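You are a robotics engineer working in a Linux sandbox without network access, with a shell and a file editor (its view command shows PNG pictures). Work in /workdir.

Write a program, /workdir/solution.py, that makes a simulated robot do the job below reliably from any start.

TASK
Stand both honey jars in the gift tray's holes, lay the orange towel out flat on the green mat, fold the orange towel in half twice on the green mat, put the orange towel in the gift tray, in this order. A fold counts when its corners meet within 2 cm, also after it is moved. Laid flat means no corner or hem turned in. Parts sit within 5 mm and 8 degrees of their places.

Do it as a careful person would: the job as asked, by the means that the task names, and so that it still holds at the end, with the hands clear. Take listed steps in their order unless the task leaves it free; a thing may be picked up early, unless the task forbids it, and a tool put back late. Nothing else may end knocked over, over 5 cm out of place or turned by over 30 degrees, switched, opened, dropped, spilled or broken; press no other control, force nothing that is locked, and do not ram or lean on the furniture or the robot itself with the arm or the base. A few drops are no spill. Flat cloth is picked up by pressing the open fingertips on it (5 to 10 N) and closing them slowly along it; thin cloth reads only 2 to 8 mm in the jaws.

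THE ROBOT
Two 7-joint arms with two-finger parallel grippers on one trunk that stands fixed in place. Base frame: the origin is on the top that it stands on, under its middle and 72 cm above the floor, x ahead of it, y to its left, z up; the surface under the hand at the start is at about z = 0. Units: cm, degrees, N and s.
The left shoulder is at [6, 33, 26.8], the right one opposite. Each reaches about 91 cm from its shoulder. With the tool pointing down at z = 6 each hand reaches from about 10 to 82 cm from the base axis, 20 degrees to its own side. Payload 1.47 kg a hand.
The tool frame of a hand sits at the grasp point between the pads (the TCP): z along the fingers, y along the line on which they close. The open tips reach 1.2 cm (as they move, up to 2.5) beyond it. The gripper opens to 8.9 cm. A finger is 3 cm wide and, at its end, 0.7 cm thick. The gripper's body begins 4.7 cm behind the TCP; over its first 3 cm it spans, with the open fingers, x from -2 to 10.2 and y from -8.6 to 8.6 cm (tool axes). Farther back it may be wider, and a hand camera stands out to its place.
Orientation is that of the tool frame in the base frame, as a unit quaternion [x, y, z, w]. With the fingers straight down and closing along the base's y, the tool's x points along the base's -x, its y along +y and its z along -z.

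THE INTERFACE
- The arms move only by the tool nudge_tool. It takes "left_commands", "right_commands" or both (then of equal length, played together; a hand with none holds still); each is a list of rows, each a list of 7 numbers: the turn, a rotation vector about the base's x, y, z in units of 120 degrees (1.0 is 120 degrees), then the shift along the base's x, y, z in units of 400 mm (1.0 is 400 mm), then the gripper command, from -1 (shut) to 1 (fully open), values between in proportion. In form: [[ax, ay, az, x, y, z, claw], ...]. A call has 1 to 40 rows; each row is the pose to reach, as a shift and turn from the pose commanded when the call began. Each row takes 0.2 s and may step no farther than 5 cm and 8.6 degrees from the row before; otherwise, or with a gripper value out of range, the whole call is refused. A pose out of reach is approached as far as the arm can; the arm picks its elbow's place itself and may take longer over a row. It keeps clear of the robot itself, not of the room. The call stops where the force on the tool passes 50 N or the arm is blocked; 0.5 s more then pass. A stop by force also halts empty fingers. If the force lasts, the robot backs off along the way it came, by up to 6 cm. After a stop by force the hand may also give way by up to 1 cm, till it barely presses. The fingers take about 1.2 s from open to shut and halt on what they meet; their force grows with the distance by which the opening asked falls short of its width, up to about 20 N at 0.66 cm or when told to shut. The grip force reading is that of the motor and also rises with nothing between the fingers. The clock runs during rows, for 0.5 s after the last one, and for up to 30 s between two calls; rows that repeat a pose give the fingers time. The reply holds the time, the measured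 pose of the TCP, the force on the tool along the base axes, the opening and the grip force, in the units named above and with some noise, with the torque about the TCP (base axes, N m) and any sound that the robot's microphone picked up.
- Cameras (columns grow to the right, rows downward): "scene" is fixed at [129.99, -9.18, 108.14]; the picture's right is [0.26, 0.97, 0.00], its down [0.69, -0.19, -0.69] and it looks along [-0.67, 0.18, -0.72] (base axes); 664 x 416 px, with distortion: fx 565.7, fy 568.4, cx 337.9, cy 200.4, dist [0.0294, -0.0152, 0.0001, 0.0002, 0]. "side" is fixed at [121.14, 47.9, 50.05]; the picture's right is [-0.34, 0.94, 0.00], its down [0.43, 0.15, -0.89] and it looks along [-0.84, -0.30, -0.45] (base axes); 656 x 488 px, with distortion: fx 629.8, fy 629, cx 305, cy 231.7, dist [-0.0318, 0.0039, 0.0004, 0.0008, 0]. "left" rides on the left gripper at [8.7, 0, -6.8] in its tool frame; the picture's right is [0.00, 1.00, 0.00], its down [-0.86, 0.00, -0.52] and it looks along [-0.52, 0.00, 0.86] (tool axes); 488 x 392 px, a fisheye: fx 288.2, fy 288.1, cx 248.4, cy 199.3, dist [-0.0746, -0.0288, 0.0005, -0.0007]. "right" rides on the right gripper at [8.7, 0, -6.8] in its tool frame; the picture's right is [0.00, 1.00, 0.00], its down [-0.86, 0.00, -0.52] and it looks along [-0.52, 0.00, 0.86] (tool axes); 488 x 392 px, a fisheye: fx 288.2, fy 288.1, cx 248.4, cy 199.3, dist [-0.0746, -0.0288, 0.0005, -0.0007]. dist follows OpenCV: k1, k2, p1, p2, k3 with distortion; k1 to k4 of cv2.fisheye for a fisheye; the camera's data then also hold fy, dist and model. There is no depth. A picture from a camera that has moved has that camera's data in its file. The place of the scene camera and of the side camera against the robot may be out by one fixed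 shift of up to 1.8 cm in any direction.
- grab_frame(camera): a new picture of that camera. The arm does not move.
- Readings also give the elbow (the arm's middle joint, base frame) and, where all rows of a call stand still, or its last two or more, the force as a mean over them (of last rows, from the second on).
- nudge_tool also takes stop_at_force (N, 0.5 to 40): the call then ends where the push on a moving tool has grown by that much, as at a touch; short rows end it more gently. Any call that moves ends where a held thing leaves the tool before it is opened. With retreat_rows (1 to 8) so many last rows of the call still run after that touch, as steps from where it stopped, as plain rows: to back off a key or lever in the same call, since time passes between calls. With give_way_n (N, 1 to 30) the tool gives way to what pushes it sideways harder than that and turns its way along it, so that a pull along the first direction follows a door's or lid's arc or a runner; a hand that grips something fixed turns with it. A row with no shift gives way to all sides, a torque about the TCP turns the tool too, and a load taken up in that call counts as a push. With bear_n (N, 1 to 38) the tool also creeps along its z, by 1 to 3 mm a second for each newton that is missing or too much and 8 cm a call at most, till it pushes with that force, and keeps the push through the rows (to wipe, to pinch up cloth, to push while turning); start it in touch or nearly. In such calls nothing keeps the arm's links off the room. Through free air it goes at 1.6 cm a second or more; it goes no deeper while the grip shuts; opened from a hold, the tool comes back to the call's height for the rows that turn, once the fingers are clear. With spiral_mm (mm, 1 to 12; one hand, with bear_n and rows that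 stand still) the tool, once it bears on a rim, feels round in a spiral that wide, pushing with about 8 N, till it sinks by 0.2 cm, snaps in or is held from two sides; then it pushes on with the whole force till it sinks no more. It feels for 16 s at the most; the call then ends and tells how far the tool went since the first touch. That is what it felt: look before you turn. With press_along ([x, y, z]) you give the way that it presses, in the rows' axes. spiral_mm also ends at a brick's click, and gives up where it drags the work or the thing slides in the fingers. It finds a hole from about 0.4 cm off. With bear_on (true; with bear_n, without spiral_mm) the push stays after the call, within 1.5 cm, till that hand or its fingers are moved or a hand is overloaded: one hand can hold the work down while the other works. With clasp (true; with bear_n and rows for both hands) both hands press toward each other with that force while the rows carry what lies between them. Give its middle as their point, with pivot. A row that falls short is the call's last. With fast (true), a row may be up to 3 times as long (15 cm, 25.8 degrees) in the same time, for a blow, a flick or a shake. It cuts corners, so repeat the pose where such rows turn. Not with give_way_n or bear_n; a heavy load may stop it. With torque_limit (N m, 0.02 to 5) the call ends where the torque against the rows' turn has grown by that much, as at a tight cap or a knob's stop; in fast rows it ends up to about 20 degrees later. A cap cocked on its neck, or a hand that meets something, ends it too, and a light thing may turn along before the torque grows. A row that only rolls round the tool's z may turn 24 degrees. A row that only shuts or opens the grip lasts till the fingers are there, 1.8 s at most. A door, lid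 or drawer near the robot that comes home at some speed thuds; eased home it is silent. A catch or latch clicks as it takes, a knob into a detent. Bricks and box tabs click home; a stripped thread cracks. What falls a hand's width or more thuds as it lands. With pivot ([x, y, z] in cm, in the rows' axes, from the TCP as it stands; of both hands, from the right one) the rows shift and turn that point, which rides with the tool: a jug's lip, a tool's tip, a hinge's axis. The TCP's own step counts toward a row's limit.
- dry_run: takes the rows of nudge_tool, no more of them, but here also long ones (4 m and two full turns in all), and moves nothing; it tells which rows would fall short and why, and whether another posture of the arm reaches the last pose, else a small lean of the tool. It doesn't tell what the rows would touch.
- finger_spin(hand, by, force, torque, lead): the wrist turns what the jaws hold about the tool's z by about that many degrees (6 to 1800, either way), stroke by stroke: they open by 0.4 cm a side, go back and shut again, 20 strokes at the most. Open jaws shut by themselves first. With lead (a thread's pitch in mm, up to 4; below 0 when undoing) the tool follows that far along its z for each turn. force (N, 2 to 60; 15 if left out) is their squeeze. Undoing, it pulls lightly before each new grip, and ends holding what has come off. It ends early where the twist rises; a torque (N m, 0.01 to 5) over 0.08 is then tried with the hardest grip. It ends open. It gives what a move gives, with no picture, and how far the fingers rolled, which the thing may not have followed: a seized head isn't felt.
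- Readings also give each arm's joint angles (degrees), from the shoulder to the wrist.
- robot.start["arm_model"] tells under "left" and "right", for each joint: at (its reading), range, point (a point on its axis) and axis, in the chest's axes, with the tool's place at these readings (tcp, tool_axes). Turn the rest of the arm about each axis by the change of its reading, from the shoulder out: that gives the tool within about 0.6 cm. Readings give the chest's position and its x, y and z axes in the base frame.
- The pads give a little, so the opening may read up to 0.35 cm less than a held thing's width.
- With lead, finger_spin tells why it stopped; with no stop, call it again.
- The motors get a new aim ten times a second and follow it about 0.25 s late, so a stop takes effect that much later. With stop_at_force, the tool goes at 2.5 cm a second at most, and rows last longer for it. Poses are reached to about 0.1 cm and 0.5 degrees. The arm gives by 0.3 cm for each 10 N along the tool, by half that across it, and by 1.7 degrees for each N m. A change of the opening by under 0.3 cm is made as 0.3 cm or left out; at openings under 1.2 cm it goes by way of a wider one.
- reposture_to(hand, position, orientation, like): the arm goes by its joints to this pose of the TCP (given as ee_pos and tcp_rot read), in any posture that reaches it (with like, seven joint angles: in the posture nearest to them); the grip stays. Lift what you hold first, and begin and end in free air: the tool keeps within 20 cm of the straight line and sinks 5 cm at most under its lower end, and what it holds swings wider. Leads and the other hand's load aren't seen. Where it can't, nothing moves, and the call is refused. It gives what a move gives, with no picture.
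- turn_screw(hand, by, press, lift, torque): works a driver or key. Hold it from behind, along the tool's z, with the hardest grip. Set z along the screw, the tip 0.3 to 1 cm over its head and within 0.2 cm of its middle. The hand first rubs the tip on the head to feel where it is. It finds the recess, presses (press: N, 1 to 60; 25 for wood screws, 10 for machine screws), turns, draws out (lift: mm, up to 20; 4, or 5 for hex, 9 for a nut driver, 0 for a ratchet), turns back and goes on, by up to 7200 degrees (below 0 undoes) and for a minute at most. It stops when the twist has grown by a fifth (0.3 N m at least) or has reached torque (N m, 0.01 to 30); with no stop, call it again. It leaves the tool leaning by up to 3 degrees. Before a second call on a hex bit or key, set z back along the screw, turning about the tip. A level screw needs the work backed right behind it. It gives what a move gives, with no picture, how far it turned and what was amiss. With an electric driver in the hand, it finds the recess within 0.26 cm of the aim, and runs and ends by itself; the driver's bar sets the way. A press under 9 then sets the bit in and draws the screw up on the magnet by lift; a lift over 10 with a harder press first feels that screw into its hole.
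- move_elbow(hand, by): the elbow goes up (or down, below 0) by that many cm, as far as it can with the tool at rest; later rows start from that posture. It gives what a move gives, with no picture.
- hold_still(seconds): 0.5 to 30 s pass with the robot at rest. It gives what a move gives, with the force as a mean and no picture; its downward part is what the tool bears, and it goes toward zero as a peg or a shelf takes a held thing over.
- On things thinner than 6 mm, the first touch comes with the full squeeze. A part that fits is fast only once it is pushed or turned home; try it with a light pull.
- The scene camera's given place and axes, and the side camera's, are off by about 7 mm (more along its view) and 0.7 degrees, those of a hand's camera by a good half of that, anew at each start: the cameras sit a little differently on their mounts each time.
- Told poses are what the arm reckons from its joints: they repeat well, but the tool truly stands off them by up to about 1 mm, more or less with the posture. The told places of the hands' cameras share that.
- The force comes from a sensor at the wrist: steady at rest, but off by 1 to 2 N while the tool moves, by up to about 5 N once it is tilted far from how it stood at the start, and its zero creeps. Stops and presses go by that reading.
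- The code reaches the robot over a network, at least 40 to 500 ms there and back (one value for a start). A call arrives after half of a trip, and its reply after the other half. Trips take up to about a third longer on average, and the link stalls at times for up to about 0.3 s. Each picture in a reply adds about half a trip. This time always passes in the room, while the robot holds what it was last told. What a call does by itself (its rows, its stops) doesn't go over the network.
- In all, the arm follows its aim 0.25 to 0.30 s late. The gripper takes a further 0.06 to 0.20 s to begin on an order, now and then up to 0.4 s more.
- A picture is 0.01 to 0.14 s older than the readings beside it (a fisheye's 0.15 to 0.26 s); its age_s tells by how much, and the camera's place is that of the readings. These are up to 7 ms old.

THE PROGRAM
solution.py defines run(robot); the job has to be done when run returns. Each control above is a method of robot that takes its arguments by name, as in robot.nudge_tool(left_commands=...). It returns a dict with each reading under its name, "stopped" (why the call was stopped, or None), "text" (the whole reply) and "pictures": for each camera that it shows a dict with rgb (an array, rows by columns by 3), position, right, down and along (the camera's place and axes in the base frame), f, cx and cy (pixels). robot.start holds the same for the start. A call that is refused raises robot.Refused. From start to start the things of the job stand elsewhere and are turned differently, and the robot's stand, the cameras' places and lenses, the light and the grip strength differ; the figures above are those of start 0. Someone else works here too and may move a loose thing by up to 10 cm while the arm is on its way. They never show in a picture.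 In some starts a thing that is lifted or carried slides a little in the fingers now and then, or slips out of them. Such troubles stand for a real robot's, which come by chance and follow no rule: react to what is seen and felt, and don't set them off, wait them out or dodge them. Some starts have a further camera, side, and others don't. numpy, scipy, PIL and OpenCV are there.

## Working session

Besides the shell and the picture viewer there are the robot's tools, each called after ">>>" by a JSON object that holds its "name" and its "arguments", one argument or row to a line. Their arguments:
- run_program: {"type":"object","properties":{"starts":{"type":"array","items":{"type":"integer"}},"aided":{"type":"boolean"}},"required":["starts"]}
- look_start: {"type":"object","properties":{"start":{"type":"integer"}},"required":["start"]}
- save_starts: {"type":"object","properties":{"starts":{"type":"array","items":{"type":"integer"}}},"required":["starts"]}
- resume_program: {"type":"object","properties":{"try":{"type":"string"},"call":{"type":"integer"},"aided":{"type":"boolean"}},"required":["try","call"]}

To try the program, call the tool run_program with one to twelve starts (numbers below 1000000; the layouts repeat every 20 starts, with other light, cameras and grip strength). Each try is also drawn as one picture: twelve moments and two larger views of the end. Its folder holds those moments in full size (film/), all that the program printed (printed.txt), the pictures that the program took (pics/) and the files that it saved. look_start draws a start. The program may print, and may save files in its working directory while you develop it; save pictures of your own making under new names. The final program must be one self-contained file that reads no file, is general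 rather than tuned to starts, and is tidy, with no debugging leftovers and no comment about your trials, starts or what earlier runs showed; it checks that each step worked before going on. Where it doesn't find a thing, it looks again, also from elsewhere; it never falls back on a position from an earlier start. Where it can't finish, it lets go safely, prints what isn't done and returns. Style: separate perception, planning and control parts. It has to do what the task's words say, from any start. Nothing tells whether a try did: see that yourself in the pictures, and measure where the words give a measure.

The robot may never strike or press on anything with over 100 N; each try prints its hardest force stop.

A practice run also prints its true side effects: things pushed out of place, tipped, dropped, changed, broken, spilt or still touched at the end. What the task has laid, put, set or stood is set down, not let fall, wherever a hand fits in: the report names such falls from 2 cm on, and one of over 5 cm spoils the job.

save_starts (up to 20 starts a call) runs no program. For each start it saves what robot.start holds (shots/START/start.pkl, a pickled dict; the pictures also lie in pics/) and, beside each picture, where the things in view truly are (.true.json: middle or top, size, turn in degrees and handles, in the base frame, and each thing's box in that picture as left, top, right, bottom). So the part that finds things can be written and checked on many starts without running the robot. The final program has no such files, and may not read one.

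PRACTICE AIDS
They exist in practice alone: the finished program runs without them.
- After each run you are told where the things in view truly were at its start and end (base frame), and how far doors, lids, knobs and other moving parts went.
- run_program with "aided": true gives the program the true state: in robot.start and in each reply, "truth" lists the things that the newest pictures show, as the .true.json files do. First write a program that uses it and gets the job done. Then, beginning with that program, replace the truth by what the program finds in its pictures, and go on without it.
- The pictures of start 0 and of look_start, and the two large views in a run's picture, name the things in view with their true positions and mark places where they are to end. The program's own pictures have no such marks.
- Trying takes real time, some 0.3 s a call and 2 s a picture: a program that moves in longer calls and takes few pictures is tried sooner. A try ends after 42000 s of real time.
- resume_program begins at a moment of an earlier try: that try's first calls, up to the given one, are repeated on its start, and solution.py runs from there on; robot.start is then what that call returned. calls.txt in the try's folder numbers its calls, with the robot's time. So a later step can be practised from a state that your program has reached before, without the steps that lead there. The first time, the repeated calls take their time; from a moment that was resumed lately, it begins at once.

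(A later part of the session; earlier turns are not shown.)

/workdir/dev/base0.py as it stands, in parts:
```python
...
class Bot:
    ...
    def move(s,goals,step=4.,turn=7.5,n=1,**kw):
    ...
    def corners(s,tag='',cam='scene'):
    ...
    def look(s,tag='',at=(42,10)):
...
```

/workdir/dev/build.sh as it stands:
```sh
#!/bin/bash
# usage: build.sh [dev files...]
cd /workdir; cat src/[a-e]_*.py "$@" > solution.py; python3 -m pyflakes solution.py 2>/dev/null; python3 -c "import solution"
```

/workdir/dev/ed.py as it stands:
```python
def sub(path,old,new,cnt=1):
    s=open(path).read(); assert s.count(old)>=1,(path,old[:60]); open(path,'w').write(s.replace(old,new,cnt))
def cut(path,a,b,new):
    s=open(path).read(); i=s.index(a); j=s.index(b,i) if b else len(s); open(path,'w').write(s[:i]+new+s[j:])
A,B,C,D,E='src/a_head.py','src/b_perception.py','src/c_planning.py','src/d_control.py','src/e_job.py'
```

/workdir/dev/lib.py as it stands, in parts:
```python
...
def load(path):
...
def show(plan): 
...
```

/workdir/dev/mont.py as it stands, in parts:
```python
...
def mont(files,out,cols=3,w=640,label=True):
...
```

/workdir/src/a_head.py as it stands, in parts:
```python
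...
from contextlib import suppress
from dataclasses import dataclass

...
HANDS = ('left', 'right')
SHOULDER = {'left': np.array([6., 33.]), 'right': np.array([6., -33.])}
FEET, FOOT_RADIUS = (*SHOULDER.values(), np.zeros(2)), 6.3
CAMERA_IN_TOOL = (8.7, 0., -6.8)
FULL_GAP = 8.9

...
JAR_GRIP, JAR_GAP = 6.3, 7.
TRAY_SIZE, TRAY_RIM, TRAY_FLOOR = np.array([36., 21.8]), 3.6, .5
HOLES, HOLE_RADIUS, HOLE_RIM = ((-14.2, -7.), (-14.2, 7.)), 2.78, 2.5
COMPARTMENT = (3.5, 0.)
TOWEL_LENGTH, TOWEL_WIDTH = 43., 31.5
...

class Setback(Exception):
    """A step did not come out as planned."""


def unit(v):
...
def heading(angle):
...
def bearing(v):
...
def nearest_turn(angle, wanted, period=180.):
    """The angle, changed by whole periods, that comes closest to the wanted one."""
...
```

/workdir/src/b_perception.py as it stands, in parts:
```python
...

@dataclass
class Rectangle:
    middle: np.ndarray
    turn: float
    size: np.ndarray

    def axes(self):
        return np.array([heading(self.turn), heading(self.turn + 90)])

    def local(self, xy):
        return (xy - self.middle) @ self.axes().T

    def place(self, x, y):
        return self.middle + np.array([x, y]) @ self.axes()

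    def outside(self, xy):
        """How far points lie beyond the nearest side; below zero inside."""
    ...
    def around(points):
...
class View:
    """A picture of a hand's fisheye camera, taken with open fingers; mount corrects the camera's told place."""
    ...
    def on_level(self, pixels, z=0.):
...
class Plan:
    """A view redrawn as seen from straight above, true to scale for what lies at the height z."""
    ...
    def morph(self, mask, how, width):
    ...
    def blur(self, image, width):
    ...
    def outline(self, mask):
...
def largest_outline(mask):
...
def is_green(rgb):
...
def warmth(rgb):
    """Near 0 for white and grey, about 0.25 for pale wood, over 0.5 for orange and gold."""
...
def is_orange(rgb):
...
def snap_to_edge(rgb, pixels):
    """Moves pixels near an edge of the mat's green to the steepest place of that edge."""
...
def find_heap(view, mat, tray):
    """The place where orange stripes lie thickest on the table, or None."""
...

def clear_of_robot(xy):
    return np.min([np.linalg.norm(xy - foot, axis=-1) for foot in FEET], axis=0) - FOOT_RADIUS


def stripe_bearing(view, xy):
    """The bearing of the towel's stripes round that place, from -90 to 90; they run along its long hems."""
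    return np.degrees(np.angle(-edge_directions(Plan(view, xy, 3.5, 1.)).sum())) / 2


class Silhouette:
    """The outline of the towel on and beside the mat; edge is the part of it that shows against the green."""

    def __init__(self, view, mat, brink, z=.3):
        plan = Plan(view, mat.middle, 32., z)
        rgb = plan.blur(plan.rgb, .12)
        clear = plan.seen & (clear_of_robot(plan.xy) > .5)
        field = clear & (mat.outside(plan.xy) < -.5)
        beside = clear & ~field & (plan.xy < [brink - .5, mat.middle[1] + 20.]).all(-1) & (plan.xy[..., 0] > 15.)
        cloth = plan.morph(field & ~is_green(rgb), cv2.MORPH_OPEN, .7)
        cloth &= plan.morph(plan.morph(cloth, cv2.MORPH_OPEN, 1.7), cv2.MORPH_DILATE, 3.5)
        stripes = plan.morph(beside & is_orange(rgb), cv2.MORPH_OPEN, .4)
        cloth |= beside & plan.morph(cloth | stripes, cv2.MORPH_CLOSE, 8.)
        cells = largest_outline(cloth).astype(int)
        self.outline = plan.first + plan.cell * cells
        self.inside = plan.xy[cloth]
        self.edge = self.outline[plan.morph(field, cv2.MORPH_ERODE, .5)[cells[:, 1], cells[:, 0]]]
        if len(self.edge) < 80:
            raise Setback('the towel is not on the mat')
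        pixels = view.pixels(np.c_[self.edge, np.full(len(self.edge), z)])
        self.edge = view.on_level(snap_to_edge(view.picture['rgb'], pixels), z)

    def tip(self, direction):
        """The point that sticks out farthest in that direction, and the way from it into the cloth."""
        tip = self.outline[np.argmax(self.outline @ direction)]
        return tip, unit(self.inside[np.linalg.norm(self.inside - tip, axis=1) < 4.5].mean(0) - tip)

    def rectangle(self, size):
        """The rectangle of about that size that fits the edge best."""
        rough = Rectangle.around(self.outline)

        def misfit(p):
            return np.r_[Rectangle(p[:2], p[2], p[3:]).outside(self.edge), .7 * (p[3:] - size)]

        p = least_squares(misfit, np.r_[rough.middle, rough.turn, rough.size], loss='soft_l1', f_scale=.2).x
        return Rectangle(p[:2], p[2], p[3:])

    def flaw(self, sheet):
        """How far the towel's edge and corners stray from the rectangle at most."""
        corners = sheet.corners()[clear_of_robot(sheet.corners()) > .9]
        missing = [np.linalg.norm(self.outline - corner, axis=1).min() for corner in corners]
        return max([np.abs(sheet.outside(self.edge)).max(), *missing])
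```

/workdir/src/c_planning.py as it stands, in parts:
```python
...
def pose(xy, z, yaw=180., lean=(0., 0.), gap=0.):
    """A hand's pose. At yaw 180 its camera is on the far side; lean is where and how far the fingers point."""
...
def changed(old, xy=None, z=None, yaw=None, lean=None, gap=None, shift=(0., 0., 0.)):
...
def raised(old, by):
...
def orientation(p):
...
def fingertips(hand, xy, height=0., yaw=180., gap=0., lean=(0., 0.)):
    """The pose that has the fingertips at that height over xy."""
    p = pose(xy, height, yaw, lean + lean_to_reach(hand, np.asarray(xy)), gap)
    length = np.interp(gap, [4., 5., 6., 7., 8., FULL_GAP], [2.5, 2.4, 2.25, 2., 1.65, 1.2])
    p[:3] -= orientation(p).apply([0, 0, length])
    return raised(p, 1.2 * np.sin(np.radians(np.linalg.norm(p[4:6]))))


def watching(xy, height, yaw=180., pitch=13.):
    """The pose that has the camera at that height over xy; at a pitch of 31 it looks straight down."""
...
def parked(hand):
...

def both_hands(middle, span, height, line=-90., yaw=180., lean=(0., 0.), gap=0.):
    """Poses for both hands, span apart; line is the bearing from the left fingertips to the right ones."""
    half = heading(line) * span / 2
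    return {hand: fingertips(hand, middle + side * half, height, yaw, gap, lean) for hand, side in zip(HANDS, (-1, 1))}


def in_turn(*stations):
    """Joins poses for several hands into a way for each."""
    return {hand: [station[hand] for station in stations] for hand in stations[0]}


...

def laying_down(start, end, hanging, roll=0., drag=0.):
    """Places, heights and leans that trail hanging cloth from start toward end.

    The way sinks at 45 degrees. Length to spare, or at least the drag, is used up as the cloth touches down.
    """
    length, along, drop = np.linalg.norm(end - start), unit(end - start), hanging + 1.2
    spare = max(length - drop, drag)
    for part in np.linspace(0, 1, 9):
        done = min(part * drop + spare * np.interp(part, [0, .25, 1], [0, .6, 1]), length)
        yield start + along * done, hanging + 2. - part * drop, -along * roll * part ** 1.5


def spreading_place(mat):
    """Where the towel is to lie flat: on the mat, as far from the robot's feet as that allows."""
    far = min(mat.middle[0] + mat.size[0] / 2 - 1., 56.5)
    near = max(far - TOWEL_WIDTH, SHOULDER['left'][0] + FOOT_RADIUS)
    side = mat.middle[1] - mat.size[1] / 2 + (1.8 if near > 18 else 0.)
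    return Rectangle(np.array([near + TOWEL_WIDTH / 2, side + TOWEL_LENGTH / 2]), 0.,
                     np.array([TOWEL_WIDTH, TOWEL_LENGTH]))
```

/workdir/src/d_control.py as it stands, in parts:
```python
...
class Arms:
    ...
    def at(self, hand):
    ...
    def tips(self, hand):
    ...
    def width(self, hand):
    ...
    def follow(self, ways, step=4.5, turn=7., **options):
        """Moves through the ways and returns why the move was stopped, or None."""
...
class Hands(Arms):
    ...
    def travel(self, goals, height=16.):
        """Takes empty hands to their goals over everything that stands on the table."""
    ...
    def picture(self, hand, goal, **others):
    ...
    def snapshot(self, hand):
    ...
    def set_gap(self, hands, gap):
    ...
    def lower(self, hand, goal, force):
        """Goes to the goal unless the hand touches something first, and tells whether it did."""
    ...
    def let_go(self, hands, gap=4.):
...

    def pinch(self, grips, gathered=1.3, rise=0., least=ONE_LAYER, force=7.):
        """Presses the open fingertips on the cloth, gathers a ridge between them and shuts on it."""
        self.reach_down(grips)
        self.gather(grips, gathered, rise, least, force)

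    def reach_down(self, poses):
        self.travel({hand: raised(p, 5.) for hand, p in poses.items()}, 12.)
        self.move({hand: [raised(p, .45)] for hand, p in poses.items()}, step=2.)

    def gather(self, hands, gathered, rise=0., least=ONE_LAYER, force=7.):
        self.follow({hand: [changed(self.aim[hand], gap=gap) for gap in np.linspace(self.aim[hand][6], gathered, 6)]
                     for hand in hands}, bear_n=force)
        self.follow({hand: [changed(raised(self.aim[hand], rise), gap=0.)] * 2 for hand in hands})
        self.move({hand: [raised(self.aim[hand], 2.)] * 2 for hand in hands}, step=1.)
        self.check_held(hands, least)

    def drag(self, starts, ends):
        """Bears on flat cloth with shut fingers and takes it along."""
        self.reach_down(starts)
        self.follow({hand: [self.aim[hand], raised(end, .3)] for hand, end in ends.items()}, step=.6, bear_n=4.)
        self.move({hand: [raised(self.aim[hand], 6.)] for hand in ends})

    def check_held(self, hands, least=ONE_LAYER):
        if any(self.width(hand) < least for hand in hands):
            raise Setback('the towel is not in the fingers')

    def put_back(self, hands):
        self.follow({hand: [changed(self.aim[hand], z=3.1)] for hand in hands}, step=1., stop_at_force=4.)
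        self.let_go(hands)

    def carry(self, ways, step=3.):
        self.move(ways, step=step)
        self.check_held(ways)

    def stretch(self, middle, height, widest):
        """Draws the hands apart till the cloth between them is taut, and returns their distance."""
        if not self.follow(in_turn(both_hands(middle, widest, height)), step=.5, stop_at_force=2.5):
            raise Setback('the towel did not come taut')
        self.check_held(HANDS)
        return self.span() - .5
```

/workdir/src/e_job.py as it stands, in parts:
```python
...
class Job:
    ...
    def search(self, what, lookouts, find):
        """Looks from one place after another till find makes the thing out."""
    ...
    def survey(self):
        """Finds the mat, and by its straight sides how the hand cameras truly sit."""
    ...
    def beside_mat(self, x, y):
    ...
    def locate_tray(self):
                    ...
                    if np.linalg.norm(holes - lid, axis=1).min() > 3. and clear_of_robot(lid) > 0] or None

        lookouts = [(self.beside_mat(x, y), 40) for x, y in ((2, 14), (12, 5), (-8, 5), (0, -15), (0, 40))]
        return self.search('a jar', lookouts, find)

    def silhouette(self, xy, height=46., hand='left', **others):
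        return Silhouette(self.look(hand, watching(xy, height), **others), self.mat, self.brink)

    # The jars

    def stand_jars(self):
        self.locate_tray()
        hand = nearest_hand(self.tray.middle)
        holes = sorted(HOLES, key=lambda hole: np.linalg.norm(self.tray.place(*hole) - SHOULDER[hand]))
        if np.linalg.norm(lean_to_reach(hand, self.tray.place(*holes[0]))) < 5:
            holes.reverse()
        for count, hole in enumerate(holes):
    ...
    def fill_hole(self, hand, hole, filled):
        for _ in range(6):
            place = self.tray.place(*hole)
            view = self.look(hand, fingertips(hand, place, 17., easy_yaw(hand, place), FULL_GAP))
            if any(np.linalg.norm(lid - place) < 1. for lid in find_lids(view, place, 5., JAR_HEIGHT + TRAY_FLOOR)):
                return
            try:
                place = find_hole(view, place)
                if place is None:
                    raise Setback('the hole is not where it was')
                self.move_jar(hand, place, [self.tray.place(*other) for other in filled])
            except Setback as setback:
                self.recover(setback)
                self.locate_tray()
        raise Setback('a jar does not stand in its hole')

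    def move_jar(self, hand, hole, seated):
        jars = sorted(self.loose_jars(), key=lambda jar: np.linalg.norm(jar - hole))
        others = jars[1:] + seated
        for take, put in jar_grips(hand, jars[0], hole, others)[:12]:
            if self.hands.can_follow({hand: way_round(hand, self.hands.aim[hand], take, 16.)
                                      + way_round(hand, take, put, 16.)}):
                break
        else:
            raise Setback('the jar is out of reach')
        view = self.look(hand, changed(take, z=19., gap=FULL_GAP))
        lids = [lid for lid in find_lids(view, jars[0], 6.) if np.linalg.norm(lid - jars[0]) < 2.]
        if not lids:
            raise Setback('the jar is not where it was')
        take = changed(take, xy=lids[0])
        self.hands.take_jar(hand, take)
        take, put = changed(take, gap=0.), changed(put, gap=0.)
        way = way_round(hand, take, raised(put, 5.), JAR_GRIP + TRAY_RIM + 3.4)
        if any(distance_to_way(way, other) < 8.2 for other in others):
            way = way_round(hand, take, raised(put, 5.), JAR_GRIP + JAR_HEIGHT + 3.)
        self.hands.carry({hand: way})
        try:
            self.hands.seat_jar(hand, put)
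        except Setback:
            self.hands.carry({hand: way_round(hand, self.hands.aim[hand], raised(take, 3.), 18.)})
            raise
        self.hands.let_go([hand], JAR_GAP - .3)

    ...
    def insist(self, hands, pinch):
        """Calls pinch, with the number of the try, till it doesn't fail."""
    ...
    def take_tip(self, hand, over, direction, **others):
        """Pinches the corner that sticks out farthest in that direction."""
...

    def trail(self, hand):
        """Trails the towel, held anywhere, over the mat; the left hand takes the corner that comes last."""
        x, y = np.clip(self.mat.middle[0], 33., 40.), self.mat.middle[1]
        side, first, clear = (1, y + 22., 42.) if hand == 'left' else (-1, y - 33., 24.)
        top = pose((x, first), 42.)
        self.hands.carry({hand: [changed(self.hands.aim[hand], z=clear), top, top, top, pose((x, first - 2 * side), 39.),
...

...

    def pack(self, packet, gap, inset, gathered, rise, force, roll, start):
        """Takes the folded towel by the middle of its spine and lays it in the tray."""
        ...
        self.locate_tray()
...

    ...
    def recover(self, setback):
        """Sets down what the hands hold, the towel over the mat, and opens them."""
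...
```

```bash
cd /workdir && cp -r src /tmp/src_033 && cat > /tmp/e.py <<'EOF'
exec(open('dev/ed.py').read())
cut(A,"COMPARTMENT = (3.5, 0.)","class Setback",'''COMPARTMENT, COMPARTMENT_SIZE = (3.5, 0.), np.array([27.5, 20.4])
TOWEL_LENGTH, TOWEL_WIDTH = 43., 31.5
PACKET_SIZE = np.array([TOWEL_LENGTH, TOWEL_WIDTH]) / 2
ONE_LAYER = .125


''')
# ---- perception
cut(B,"@dataclass\nclass Rectangle","    def place(self",'''@dataclass
class Rectangle:
    """A rectangle on the table; one of cloth may be out of square by its skew."""
    middle: np.ndarray
    turn: float
    size: np.ndarray
    skew: float = 0.

    def axes(self):
        return np.array([heading(self.turn), heading(self.turn + 90 + self.skew)])

    def local(self, xy):
        return (xy - self.middle) @ np.linalg.inv(self.axes())

''')
cut(B,"def clear_of_robot","def stripe_bearing",'''def clear_of_robot(xy):
    return np.min([np.linalg.norm(xy - foot, axis=-1) for foot in FEET], axis=0) - FOOT_RADIUS


''')
cut(B,"class Silhouette:",None,'''class Silhouette:
    """The outline of the towel, from the cells of a plan that it covers; edge is the part that is seen sharply."""

    def __init__(self, plan, cloth, sharp):
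        cells = largest_outline(cloth).astype(int)
        self.outline = plan.first + plan.cell * cells
        self.inside = plan.xy[cloth]
        self.edge = self.outline[sharp[cells[:, 1], cells[:, 0]]]
        if len(self.edge) < 80:
            raise Setback('the towel is not where it should be')

    def tip(self, direction):
        """The point that sticks out farthest in that direction, and the way from it into the cloth."""
        tip = self.outline[np.argmax(self.outline @ direction)]
        return tip, unit(self.inside[np.linalg.norm(self.inside - tip, axis=1) < 4.5].mean(0) - tip)

    def rectangle(self, size):
        """The rectangle of about that size that fits the edge best."""
        rough = Rectangle.around(self.outline)

        def unpack(p):
            return Rectangle(p[:2], p[2], p[3:5], p[5])

        def misfit(p):
            return np.r_[unpack(p).outside(self.edge), .7 * (p[3:5] - size), .1 * p[5]]

        return unpack(least_squares(misfit, np.r_[rough.middle, rough.turn, rough.size, 0.], loss='soft_l1', f_scale=.2).x)

    def missing(self, corner):
        return np.linalg.norm(self.outline - corner, axis=1).min()

    def flaw(self, sheet):
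        """How far the towel's edge strays from the rectangle at most."""
        return np.abs(sheet.outside(self.edge)).max()

    def sides(self, sheet, end):
        """How far the towel reaches to the right and to the left of the sheet's middle line, at its end -1 or 1."""
        x, y = sheet.local(self.edge).T
        y = y[np.abs(x - end * (sheet.size[0] / 2 - 2.5)) < 3.]
        return np.array([-y.min(initial=0.), y.max(initial=0.)])


def towel_on_mat(view, mat, brink, z=.3):
    """The towel's silhouette: on the mat what isn't green, beside it what is striped."""
    plan = Plan(view, mat.middle, 32., z)
    rgb = plan.blur(plan.rgb, .12)
    clear = plan.seen & (clear_of_robot(plan.xy) > .8) & (plan.xy[..., 0] > SHOULDER['left'][0] + 2.)
    field = clear & (mat.outside(plan.xy) < -.5)
    beside = clear & ~field & (plan.xy < [brink - .5, mat.middle[1] + 20.]).all(-1) & (plan.xy[..., 0] > 15.)
    cloth = plan.morph(field & ~is_green(rgb), cv2.MORPH_OPEN, .7)
    cloth &= plan.morph(plan.morph(cloth, cv2.MORPH_OPEN, 1.7), cv2.MORPH_DILATE, 3.5)
    stripes = plan.morph(beside & is_orange(rgb), cv2.MORPH_OPEN, .4)
    cloth |= beside & plan.morph(cloth | stripes, cv2.MORPH_CLOSE, 8.)
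    towel = Silhouette(plan, cloth, plan.morph(field, cv2.MORPH_ERODE, .5))
    pixels = view.pixels(np.c_[towel.edge, np.full(len(towel.edge), z)])
    towel.edge = view.on_level(snap_to_edge(view.picture['rgb'], pixels), z)
    return towel


def towel_in_tray(view, compartment):
    """The towel's silhouette, by its white stripes on the wood."""
    plan = Plan(view, compartment.middle, 19., TRAY_FLOOR + .6)
    warm = warmth(plan.blur(plan.rgb, .12))
    floor = plan.seen & (compartment.outside(plan.xy) < 0.)
    white = plan.morph(floor & (warm < np.percentile(warm[floor], 15) + .09), cv2.MORPH_OPEN, .4)
    return Silhouette(plan, plan.morph(white, cv2.MORPH_CLOSE, 8.), white)
''')
# ---- planning
cut(C,"def both_hands","def in_turn",'''def both_hands(middle, span, height, line=-90., yaw=180., lean=(0., 0.), gap=0.):
    """Poses for both hands, span apart; line is the bearing from the left fingertips to the right ones."""
    half = heading(line) * span / 2
    return {hand: fingertips(hand, middle + side * half, height, yaw, gap, lean) for hand, side in zip(HANDS, (-1, 1))}


''')
sub(C,"    return raised(p, 1.2 * np.sin(np.radians(np.linalg.norm(p[4:6]))))","    return raised(p, np.abs(orientation(p).as_matrix()[2, :2]) @ [1.2, .7])")
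cut(C,"def laying_down","def spreading_place",'''def laying_down(start, end, span, hanging):
    """Stations that trail cloth from both hands, from start toward end.

    The way sinks at 45 degrees, but less steeply while the cloth touches down, so that its hem is drawn out.
    """
    length, along, drop = np.linalg.norm(end - start), unit(end - start), hanging + 1.2
    spare = max(length - drop, 3.)
    for part in np.linspace(0, 1, 9):
        done = min(part * drop + spare * np.interp(part, [0, .25, 1], [0, .6, 1]), length)
        yield both_hands(start + along * done, span, hanging + 2. - part * drop)


def wrists_have_room(station):
    wrists = {hand: (p[:3] - orientation(p).apply([0, 0, WRIST_TO_TOOL]))[:2] for hand, p in station.items()}
    return all(np.linalg.norm(wrist - SHOULDER[hand]) > 20. and np.linalg.norm(wrist) > 14.5
               for hand, wrist in wrists.items())


def combing(sheet, span, brink, crease):
    """Stations that take a sheet, lifted by its middle line, to lie doubled with its crease at that place.

    The halves are turned to face the robot, hung over the table's edge and drawn back across it, which keeps
    them straight and together.
    """
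    hanging, y = sheet.size[1] / 2, crease[1]

    def across(x, height, roll):
        return both_hands(np.array([x, y]), span, height, yaw=90., lean=(roll, 0.))

    roll = next((roll for roll in range(35, 0, -5) if wrists_have_room(across(crease[0], 1., roll))), 0)
    turning = np.linspace([*sheet.middle, sheet.turn], [min(brink - 8., 46.), y, -90.], 7)
    return [*(both_hands(np.array(xy), span, hanging + 1.5, line, line + 180.) for *xy, line in turning),
            *[across(brink + 3., hanging + 1.5, 45.)] * 3, across(brink + 3., .57 * hanging, 45.),
            across(brink - .77 * hanging, .57 * hanging, roll + 10.), across(crease[0], 1., roll)]


def on_inner_finger(xy, outward, roll, gap):
    """The pose that has the inner finger's edge on xy; the outer finger is raised by the roll."""
    p = pose(xy, .5, bearing(outward) + 90., roll * outward, gap)
    p[:3] -= orientation(p).apply([0, -gap / 2, 2.5])
    return p


def scooping(spine, outward):
    """Poses in which one finger holds a packet down behind its spine while the other curls the spine up."""
    return [on_inner_finger(spine - 2.4 * outward, outward, roll, gap)
            for roll, gap in ((-6., 3.8), (-8., 2.2), (15., 1.7), (25., 1.))]


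def over_the_rim(compartment):
    """The low way on which a packet, held by its spine, is drawn into the compartment from its minus y side."""
    onward = compartment.axes()[1]
    return [fingertips('left', compartment.place(0., y), height, compartment.turn + 180., lean=-roll * onward)
            for y, height, roll in ((-19.6, 5, 25), (-13.6, 9, 35), (-7.6, 10, 45), (-2.6, 8, 45), (2.6, 5, 40), (5.8, 1.8, 25))]


''')
sub(A,"FULL_GAP = 8.9","WRIST_TO_TOOL, FULL_GAP = 25.8, 8.9")
# ---- control
cut(D,"    def pinch(self","    def carry(self",'''    def reach_down(self, poses):
        self.travel({hand: raised(p, 5.) for hand, p in poses.items()}, 12.)
        self.move({hand: [raised(p, .45)] for hand, p in poses.items()}, step=2.)

    def rise(self, hands, by=6.):
        self.move({hand: [raised(self.aim[hand], by)] for hand in hands}, step=by / 3)

    def pinch(self, grips, force=7.):
        self.reach_down(grips)
        self.gather(grips, 1.3, force)

    def gather(self, hands, gathered, force):
        """Presses the open fingertips on the cloth, gathers a ridge between them, shuts on it and lifts it a little."""
        self.follow({hand: [changed(self.aim[hand], gap=gap) for gap in np.linspace(self.aim[hand][6], gathered, 7)]
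                     for hand in hands}, bear_n=force)
        self.set_gap(hands, 0.)
        self.rise(hands, 2.)
        self.check_held(hands)

    def scoop(self, hand, poses):
        self.reach_down({hand: poses[0]})
        for p in poses:
            self.follow({hand: list(np.linspace(self.aim[hand], p, 3))}, turn=4., bear_n=4., press_along=[0, 0, -1])
        self.follow({hand: [changed(raised(self.aim[hand], .2), gap=0.)] * 2})
        self.rise([hand], 1.)
        self.check_held([hand])

    def pin(self, hand):
        """Holds the cloth under the fingertips down till that hand is moved again."""
        self.follow({hand: [self.aim[hand]] * 2}, bear_n=8., bear_on=True, press_along=[0, 0, -1])

    def stroke(self, ways, force=4.):
        """Bears on the cloth under the fingertips, takes it along the ways and lifts off."""
        self.follow({hand: [self.aim[hand]] + [raised(p, .3) for p in way] for hand, way in ways.items()},
                    step=.8, turn=5., bear_n=force, press_along=[0, 0, -1])
        self.rise(ways)

    def holds(self, hand):
        return self.aim[hand][6] < .5 and self.width(hand) >= ONE_LAYER

    def check_held(self, hands):
        if not all(self.holds(hand) for hand in hands):
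            raise Setback('the fingers are empty')

    def put_back(self, hands):
        """Lowers the hands till they or what they hold touch down, and lets go."""
        self.follow({hand: [changed(self.aim[hand], z=3.1)] for hand in hands}, step=1., stop_at_force=4.)
        self.let_go(hands, max(4., *(self.width(hand) + 1.5 for hand in hands)))

''')
# ---- job
cut(E,"    def silhouette(self","    # The jars",'''    def silhouette(self, xy, height=46., hand='left', z=.3, **others):
        return towel_on_mat(self.look(hand, watching(xy, height), **others), self.mat, self.brink, z)

    def measure(self, expected, z=.3):
        """Looks at the towel where it should lie as that rectangle; returns its silhouette and true rectangle."""
        cloth = self.silhouette(expected.middle + [2., 0.], max(expected.size) + 3., z=z, right=parked('right'))
        return cloth, cloth.rectangle(expected.size)

    def locate_heap(self):
        lookouts = [(self.beside_mat(x, y), 44) for x, y in ((5, -22), (5, 5), (15, -35), (-5, -40))]
        return self.search('the towel', lookouts, lambda view: find_heap(view, self.mat, self.tray))

''')
sub(E,'''            except Setback as setback:
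                self.recover(setback)
                self.locate_tray()''','''            except Setback:
                self.free_hands()
                self.locate_tray()''')
cut(E,"    def trail(self",None,'''    def lane(self):
        """The x along which the towel is trailed, well away from the table's edge."""
        return min(self.brink - 19., 36.)

    def trail(self, hand):
        """Trails the towel, held anywhere, over the mat; the left hand takes the corner that comes last."""
        x, y = self.lane(), self.mat.middle[1]
        side, first, clear = (1, y + 22., 42.) if hand == 'left' else (-1, y - 33., 24.)
        top = pose((x, first), 42.)
        self.hands.carry({hand: [changed(self.hands.aim[hand], z=clear), top, top, top, pose((x, first - 2 * side), 39.),
                                 pose((x, first - 42 * side), 21.), pose((x, first - 49 * side), 4.)]})
        self.hands.let_go([hand], 6.)
        self.take_tip('left', (max(x, 31.), y + 5. * side - 5.), heading(90 * side), right=parked('right'))

    def take_heap(self, hand, heap):
        """Pinches the towel anywhere."""
        grip, other = fingertips(hand, heap, .3, 180., 7.), HANDS[hand == 'left']
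        self.hands.travel({other: parked(other), hand: raised(grip, 7.)})
        self.hands.lower(hand, grip, 4.)
        self.hands.gather([hand], 2., 5.)

    def take_corner(self):
        """Gets a corner of the towel into the left hand."""
        if not any(map(self.hands.holds, HANDS)):
            heap = self.locate_heap()
            if self.mat.outside(heap) < -6.:
                self.take_tip('left', (max(heap[0], 32.), heap[1]), heading(-55.), right=parked('right'))
            else:
                self.take_heap('left' if heap[1] > self.mat.middle[1] else 'right', heap)
        if self.hands.holds('right'):
            self.trail('right')

    def take_diagonal(self, middle):
        """From one corner in the left hand to opposite corners in both; returns their distance."""
        hands, x = self.hands, self.lane() - 1.
        top, over = fingertips('left', (x, -2.), 53., lean=25. * heading(-50)), (max(x + 1., 31.), 8.)
        for _ in range(4):
            hands.carry({'left': [changed(hands.aim['left'], z=max(hands.aim['left'][2], 24.)), top, top, top,
                                  raised(top, -2.), pose((x + 1., 32), 37.), pose((x + 1., 37), 29.)]})
            tail = None
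            with suppress(Setback):
                tail = self.silhouette(over, 36., 'right').tip(heading(-90))[0]
            if tail is None or tail[1] > 18.:
                hands.travel({'right': parked('right')})
                self.trail('left')
                continue
            self.take_tip('right', over, heading(-90))
            hands.carry(in_turn(both_hands(middle, 30., 30.)))
            span = hands.stretch(middle, 30., 55.)
            if span > TOWEL_LENGTH - 2.:
                return span
            self.keep_towel_in('right')
            self.trail('right')
        raise Setback('the hands do not get opposite corners')

    def take_long_hem(self):
        """From any heap to both hands holding the ends of a long hem; returns their distance."""
        hands, near = self.hands, min(self.brink - 25., 25.)
        y = self.mat.middle[1] + near - 29.
        start, end = np.array([min(self.brink - 4., 53.), y]), np.array([near, y])
        self.take_corner()
        span = self.take_diagonal(start)
        self.lay(start, end, span, 25.)
        hands.carry(in_turn(*[both_hands(end, span - 3., 7.)] * 2))
        view = View(hands.snapshot('right'), self.mounts['right'])
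        hand, side = ('left', 1) if stripe_bearing(view, end + [3.5, 14. - span / 2]) > 0 else ('right', -1)
        hands.carry(in_turn(both_hands(end, span, .8)))
        hands.let_go([hand])
        self.take_tip(hand, (min(start[0] - 7., 44.), y + 8. * side), heading(25 * side))

        middle = np.array([30., self.mat.middle[1] - 1.])
        hands.carry(in_turn(both_hands(middle, 26., 34.)))
        span = hands.stretch(middle, 34., 45.)
        if span < TOWEL_WIDTH - 1.:
            raise Setback('the hands do not hold a long hem')
        return span

    def lay(self, start, end, span, hanging):
        first, *stations = laying_down(start, end, span, hanging)
        self.hands.carry(in_turn(first, first))
        self.hands.carry(in_turn(*stations), step=2.5)

    def spread(self):
        """Lays the towel flat and returns its rectangle.

        The held hem is let go just beyond the table's edge, where its creases fall open, and then drawn back.
        One hand or the other has the towel all that time.
        """
        place, hands = spreading_place(self.mat), self.hands
        end = np.array([self.brink + 5., max(place.middle[1], self.mat.middle[1] - 2.)])
        span = self.take_long_hem()
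        self.lay(np.array([max(end[0] - TOWEL_WIDTH - 9., 19.), end[1]]), end, span, TOWEL_WIDTH - 1.)
        hands.let_go(['left'])
        cloth = self.silhouette((self.brink - 16., end[1] + 3.), 42.)
        seen = cloth.rectangle(place.size)
        if abs(seen.size[1] - TOWEL_LENGTH) > 6. or cloth.outline[:, 0].min() > self.brink - 17.:
            raise Setback('the towel did not open out')

        sheet = replace(seen, middle=seen.place((TOWEL_WIDTH - seen.size[0]) / 2, 0.), size=place.size)
        spots = {'left': (3. - TOWEL_WIDTH / 2, 16. if place.middle[0] > 34. else 10.), 'right': (3. - TOWEL_WIDTH / 2, -16.)}
        hands.reach_down({'left': fingertips('left', sheet.place(*spots['left']))})
        hands.pin('left')
        hands.let_go(['right'])
        hands.reach_down({'right': fingertips('right', sheet.place(*spots['right']))})
        hands.stroke({hand: [fingertips(hand, place.place(*spot))] for hand, spot in spots.items()})
        return self.smooth_corners(place)

    def smooth_corners(self, sheet):
        """Strokes out the corners that are bent or turned in, and returns the flat towel's rectangle."""
        for tolerance in (.55, .8, None):
            cloth, sheet = self.measure(replace(sheet, size=np.array([TOWEL_WIDTH, TOWEL_LENGTH])))
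            bent = [corner for corner in sheet.corners()
                    if tolerance and cloth.missing(corner) > tolerance and clear_of_robot(corner) > 6.]
            if not bent or cloth.flaw(sheet) > 7.:
                break
            for corner in bent:
                self.smooth_corner(sheet, corner)
        if cloth.flaw(sheet) > 1. or np.abs(sheet.size - [TOWEL_WIDTH, TOWEL_LENGTH]).max() > .9:
            raise Setback('the towel does not lie flat')
        return sheet

    def smooth_corner(self, sheet, corner):
        """One hand holds the long hem down while the other strokes along it and out over the corner."""
        end, side = np.sign(sheet.local(corner))
        hand, other = HANDS[::int(side)]

        def on_hem(which, inside):
            return fingertips(which, corner - np.array([1.4 * end, inside * side]) @ sheet.axes(), 0., 180. + sheet.turn)

        self.hands.reach_down({hand: on_hem(hand, 9.), other: on_hem(other, 31.)})
        self.hands.pin(other)
        self.hands.stroke({hand: [on_hem(hand, -1.5)]}, 3.)
        self.hands.rise([other])

    # Folding

    def lift_middle(self, sheet, span, gap, force):
        """Pinches both ends of the sheet's middle line; tells whether all layers come up, and evenly."""
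        hands, half = self.hands, sheet.size[1] / 2
        try:
            hands.pinch(both_hands(sheet.middle, span, 0., sheet.turn, 180. + sheet.turn, gap=gap), force)
            hands.rise(HANDS, .27 * half - 2.)
            sides = np.array([towel_on_mat(View(hands.snapshot(hand), self.mounts[hand]), self.mat, self.brink).sides(sheet, end)
                              for hand, end in zip(HANDS, (-1, 1))])
        except Setback:
            return False
        return is_even(sides, half) and all(1.5 * ONE_LAYER < hands.width(hand) < .8 for hand in HANDS)

    def smooth_middle(self, sheet):
        """Draws a ridge along the sheet's middle line flat again, and returns the sheet's new rectangle."""
        for x in (sheet.size[0] / 2 - 3., max(3. - sheet.size[0] / 2, 22. - sheet.middle[0])):
            starts, ends = ({hand: fingertips(hand, sheet.place(x, side * y), 0., 180. + 90. * side)
                             for hand, side in zip(HANDS, (1, -1))} for y in (.365 * sheet.size[1] - 4., sheet.size[1] / 2 - 2.8))
            self.hands.reach_down(starts)
            self.hands.stroke(in_turn(ends))
        cloth, smoothed = self.measure(sheet)
        if cloth.flaw(smoothed) > 1.4 or np.abs(smoothed.size - sheet.size).max() > 1.:
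            raise Setback('the towel is out of shape')
        return smoothed

    def fold(self, sheet, gap, force):
        """Folds the sheet in half along its own x and returns the new rectangle, whose crease faces the robot."""
        hands, size = self.hands, np.array([sheet.size[1] / 2, sheet.size[0]])
        for _ in range(5):
            if self.lift_middle(sheet, sheet.size[0] - 2.8, gap, force):
                break
            hands.put_back(HANDS)
            sheet = self.smooth_middle(sheet)
        else:
            raise Setback('the towel does not come up evenly')
        crease = np.array([min(self.brink - 4., 56.) - size[0], max(self.mat.corners()[:, 1].min() + size[1] / 2 + 1.5, 0.)])
        hands.carry(in_turn(*combing(sheet, hands.span(), self.brink, crease)), step=2.2)
        hands.set_gap(HANDS, 3.)
        hands.move({hand: [changed(hands.aim[hand], shift=(-3., 0., 0.), lean=hands.aim[hand][4:6] - [7., 0.])] for hand in HANDS}, step=1.5)
        hands.rise(HANDS)
        cloth, folded = self.measure(Rectangle(crease + [size[0] / 2, 0.], 0., size), z=.6)
        if not is_neat(cloth, folded, size):
            raise Setback('the corners of the fold do not meet')
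        return folded

    # Packing

    def push(self, start, goal, turn):
        """Slides and turns the packet with the open fingers on its middle; they close along the start's own y."""
        ends = [[*start.middle, start.turn + 180.], [*goal, start.turn + turn + 180.]]
        first, *way = [fingertips('left', xy, 0., yaw, 7.8) for *xy, yaw in np.linspace(*ends, 4)]
        return first, way

    def pack(self, packet):
        """Turns the packet's spine to the tray, takes it by the spine and draws it in."""
        hands = self.hands
        self.locate_tray()
        compartment = Rectangle(self.tray.place(*COMPARTMENT), nearest_turn(self.tray.turn, 0.), COMPARTMENT_SIZE)
        ready = Rectangle(compartment.place(0., -33.), compartment.turn, PACKET_SIZE)
        self.slide_packet(replace(packet, turn=packet.turn + 90.), ready, .3)

        def take_spine(_):
            packet = self.measure(ready, z=.6)[1]
            hands.scoop('left', scooping(packet.place(0., packet.size[1] / 2), heading(packet.turn + 90.)))

        self.insist(['left'], take_spine)
        hands.carry({'left': over_the_rim(compartment)}, step=2.)
        hands.let_go(['left'], 3.)
        for _ in range(3):
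            cloth = towel_in_tray(self.look('left', watching(compartment.middle + [1., 0.], 27., pitch=22.)), compartment)
            packet = cloth.rectangle(PACKET_SIZE)
            if not is_neat(cloth, packet, PACKET_SIZE):
                self.take_heap('left', packet.middle)
                raise Setback('the folds came apart in the tray')
            if np.linalg.norm(packet.middle - compartment.middle) < .35 and abs(packet.turn - compartment.turn) < 4.:
                break
            self.slide_packet(packet, compartment, TRAY_FLOOR + .3)

    def slide_packet(self, start, goal, height):
        """Moves the packet with the open fingers on its middle; they close along the rectangles' own x."""
        first, last = (fingertips('left', place.middle, height, place.turn + 90., 7.8) for place in (start, goal))
        self.hands.reach_down({'left': first})
        self.hands.stroke({'left': [last]})

    # After a setback

    def bring_down(self, holding):
        """Takes the held towel over the mat and lowers it till it lies there."""
        hands = self.hands
        shift = [self.lane(), self.mat.middle[1] - 6.] - np.mean([hands.tips(hand)[:2] for hand in holding], axis=0)
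        hands.follow({hand: [raised(hands.aim[hand], max(16. - hands.at(hand)[2], 0.))]
                      + [fingertips(hand, hands.tips(hand)[:2] + shift, z, hands.aim[hand][3])
                         for z in (max(hands.tips(hand)[2], 14.), 6.)] for hand in holding}, step=3.)

    def keep_towel_in(self, hand):
        """Leaves the towel in that hand, or else in the other, and takes the free hand out of the way."""
        hands = self.hands
        if all(map(hands.holds, HANDS)):
            self.bring_down(HANDS)
        free = [HANDS[hand == 'left']] if hands.holds(hand) else [each for each in HANDS if not hands.holds(each)]
        hands.let_go(free, 6.)
        hands.travel({each: parked(each) for each in free})

    def free_hands(self):
        """Sets down whatever the hands hold and lifts them clear."""
        hands = self.hands
        holding = [hand for hand in HANDS if hands.holds(hand)]
        if holding and max(map(hands.width, holding)) < 3.:
            self.bring_down(holding)
        if holding:
            hands.put_back(holding)
        for hand in HANDS:
            if hands.at(hand)[2] < 16.:
                hands.let_go([hand], max(hands.width(hand), JAR_GAP))

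    def fold_and_pack(self):
        self.pack(self.fold(self.fold(self.spread(), gap=4., force=7.), gap=5., force=11.))


def run(robot):
    job = Job(robot)
    job.survey()
    job.stand_jars()
    for _ in range(6):
        try:
            job.fold_and_pack()
            break
        except Setback:
            job.keep_towel_in('left')
    job.free_hands()
    job.hands.travel({hand: parked(hand) for hand in HANDS})
''')
cut(E,"    def push(self","    def pack(self","")
open(B,'a').write('''

def is_even(sides, half):
    """Whether a sheet, lifted a little by its middle line, has drawn in all its layers alike at both ends."""
    return np.abs(np.diff(sides)).max() < 1.5 and sides.max() < .8 * half


def is_neat(cloth, folded, size):
    """Whether the layers of a folded towel cover one another: any that is out of place adds to the outline."""
    return cloth.flaw(folded) < 1.3 and np.abs(folded.size - size).max() < 1.
''')
EOF
python3 /tmp/e.py && sed -i 's/from dataclasses import dataclass/from dataclasses import dataclass, replace/' src/a_head.py && dev/build.sh && cat > /tmp/t.py <<'EOF'
exec(open('/workdir/dev/lib.py').read())
print(on_inner_finger(np.array([42.5,20.]),np.array([0,1.]),15.,1.7))
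TRAY=[42.5,48]
def on_finger(y,z,roll,gap,yaw=180.):
    p=pose((TRAY[0],y),z,yaw,(0,roll),gap); L=2.5
    p[:3]-=orientation(p).apply([0,0,L])-gap/2*np.array([0,np.cos(np.radians(roll)),np.sin(np.radians(roll))]); return p
print(on_finger(20,.5,15,1.7))
fs=sorted(glob.glob('/workdir/runs/067_start1/pics/*left.png'))
c=towel_in_tray(View(load(fs[-1])),Rectangle(np.array(TRAY),0.,COMPARTMENT_SIZE)); r=c.rectangle(PACKET_SIZE); print(r,c.flaw(r))
for brink,my in ((45,15.5),(55,15.5),(60,15.5),(60,10.5),(65,5.5)):
  for size in ((21.5,31.5),(15.75,21.7)):
    crease=np.array([min(brink-4,56)-size[0],max(my-25.5+size[1]/2+1.5,0)])
    st=combing(Rectangle(np.array([35,5.]),0.,np.array([size[1],2*size[0]])),size[1]-2.8,brink,crease); print(brink,my,st[-1])
EOF
python3 /tmp/t.py
```

```text
[ 42.5   18.53   2.69 180.     0.    15.     1.7 ]
[ 42.5   20.17   3.13 180.     0.    15.     1.7 ]
Rectangle(middle=array([42.54, 47.75]), turn=np.float64(-6.9936041013012815), size=array([21.31, 16.55]), skew=np.float64(5.126050703518186)) 2.2489690547495638
45 15.5 {'left': array([19.74, 21.39,  3.65, 90.  , -5.59,  4.72,  0.  ]), 'right': array([19.5, -7.1,  3.5, 90. ,  0. ,  0. ,  0. ])}
45 15.5 {'left': array([24.19, 11.8 ,  3.56, 90.  , 25.  ,  0.  ,  0.  ]), 'right': array([24.19, -7.1 ,  3.56, 90.  , 25.  ,  0.  ,  0.  ])}
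55 15.5 {'left': array([29.07, 21.6 ,  3.58, 90.  , 10.  ,  0.  ,  0.  ]), 'right': array([29.07, -7.1 ,  3.58, 90.  , 10.  ,  0.  ,  0.  ])}
55 15.5 {'left': array([33.82, 11.8 ,  3.45, 90.  , 35.  ,  0.  ,  0.  ]), 'right': array([33.82, -7.1 ,  3.45, 90.  , 35.  ,  0.  ,  0.  ])}
60 15.5 {'left': array([33.44, 21.6 ,  3.56, 90.  , 25.  ,  0.  ,  0.  ]), 'right': array([33.44, -7.1 ,  3.56, 90.  , 25.  ,  0.  ,  0.  ])}
60 15.5 {'left': array([38.82, 11.8 ,  3.45, 90.  , 35.  ,  0.  ,  0.  ]), 'right': array([38.82, -7.1 ,  3.45, 90.  , 35.  ,  0.  ,  0.  ])}
60 10.5 {'left': array([33.07, 16.6 ,  3.45, 90.  , 35.  ,  0.  ,  0.  ]), 'right': array([ 33.07, -12.1 ,   3.45,  90.  ,  35.  ,   0.  ,   0.  ])}
60 10.5 {'left': array([38.82,  9.45,  3.45, 90.  , 35.  ,  0.  ,  0.  ]), 'right': array([38.82, -9.45,  3.45, 90.  , 35.  ,  0.  ,  0.  ])}
65 5.5 {'left': array([33.07, 14.35,  3.45, 90.  , 35.  ,  0.  ,  0.  ]), 'right': array([ 33.07, -14.35,   3.45,  90.  ,  35.  ,   0.  ,   0.  ])}
65 5.5 {'left': array([38.82,  9.45,  3.45, 90.  , 35.  ,  0.  ,  0.  ]), 'right': array([38.82, -9.45,  3.45, 90.  , 35.  ,  0.  ,  0.  ])}
```

```bash
cd /workdir && sed -i 's/apply(\[0, -gap \/ 2, 2.5\])/apply([0, gap \/ 2, 2.5])/; s/spine - 2.4 \* outward/spine - 2.5 * outward/' src/c_planning.py && cat > /tmp/t.py <<'EOF'
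exec(open('/workdir/dev/lib.py').read())
fs=sorted(glob.glob('/workdir/runs/067_start1/pics/*left.png'))
p=Plan(View(load(fs[-1])),np.array([42.5,48]),17,1.1); w=warmth(p.blur(p.rgb,.12))
mont([show(p),cv2.applyColorMap(np.uint8(np.clip((w+.1)*400,0,255)),cv2.COLORMAP_TURBO)],'/workdir/dev/m.png',2,400)
print(w[::5,150])
EOF
python3 /tmp/t.py
```

```text
[-0.12 -0.12 -0.13 -0.13 -0.12 -0.11 -0.11 -0.03  0.42  0.63  0.28  0.02  0.02  0.58  0.77  0.19  0.02  0.01  0.01  0.06  0.64  0.62  0.02  0.01  0.01  0.01  0.51  0.65  0.35  0.01  0.01  0.01  0.06
  0.14  0.15  0.14  0.16  0.51  0.61  0.37  0.01  0.   -0.   -0.   -0.    0.  ]
```

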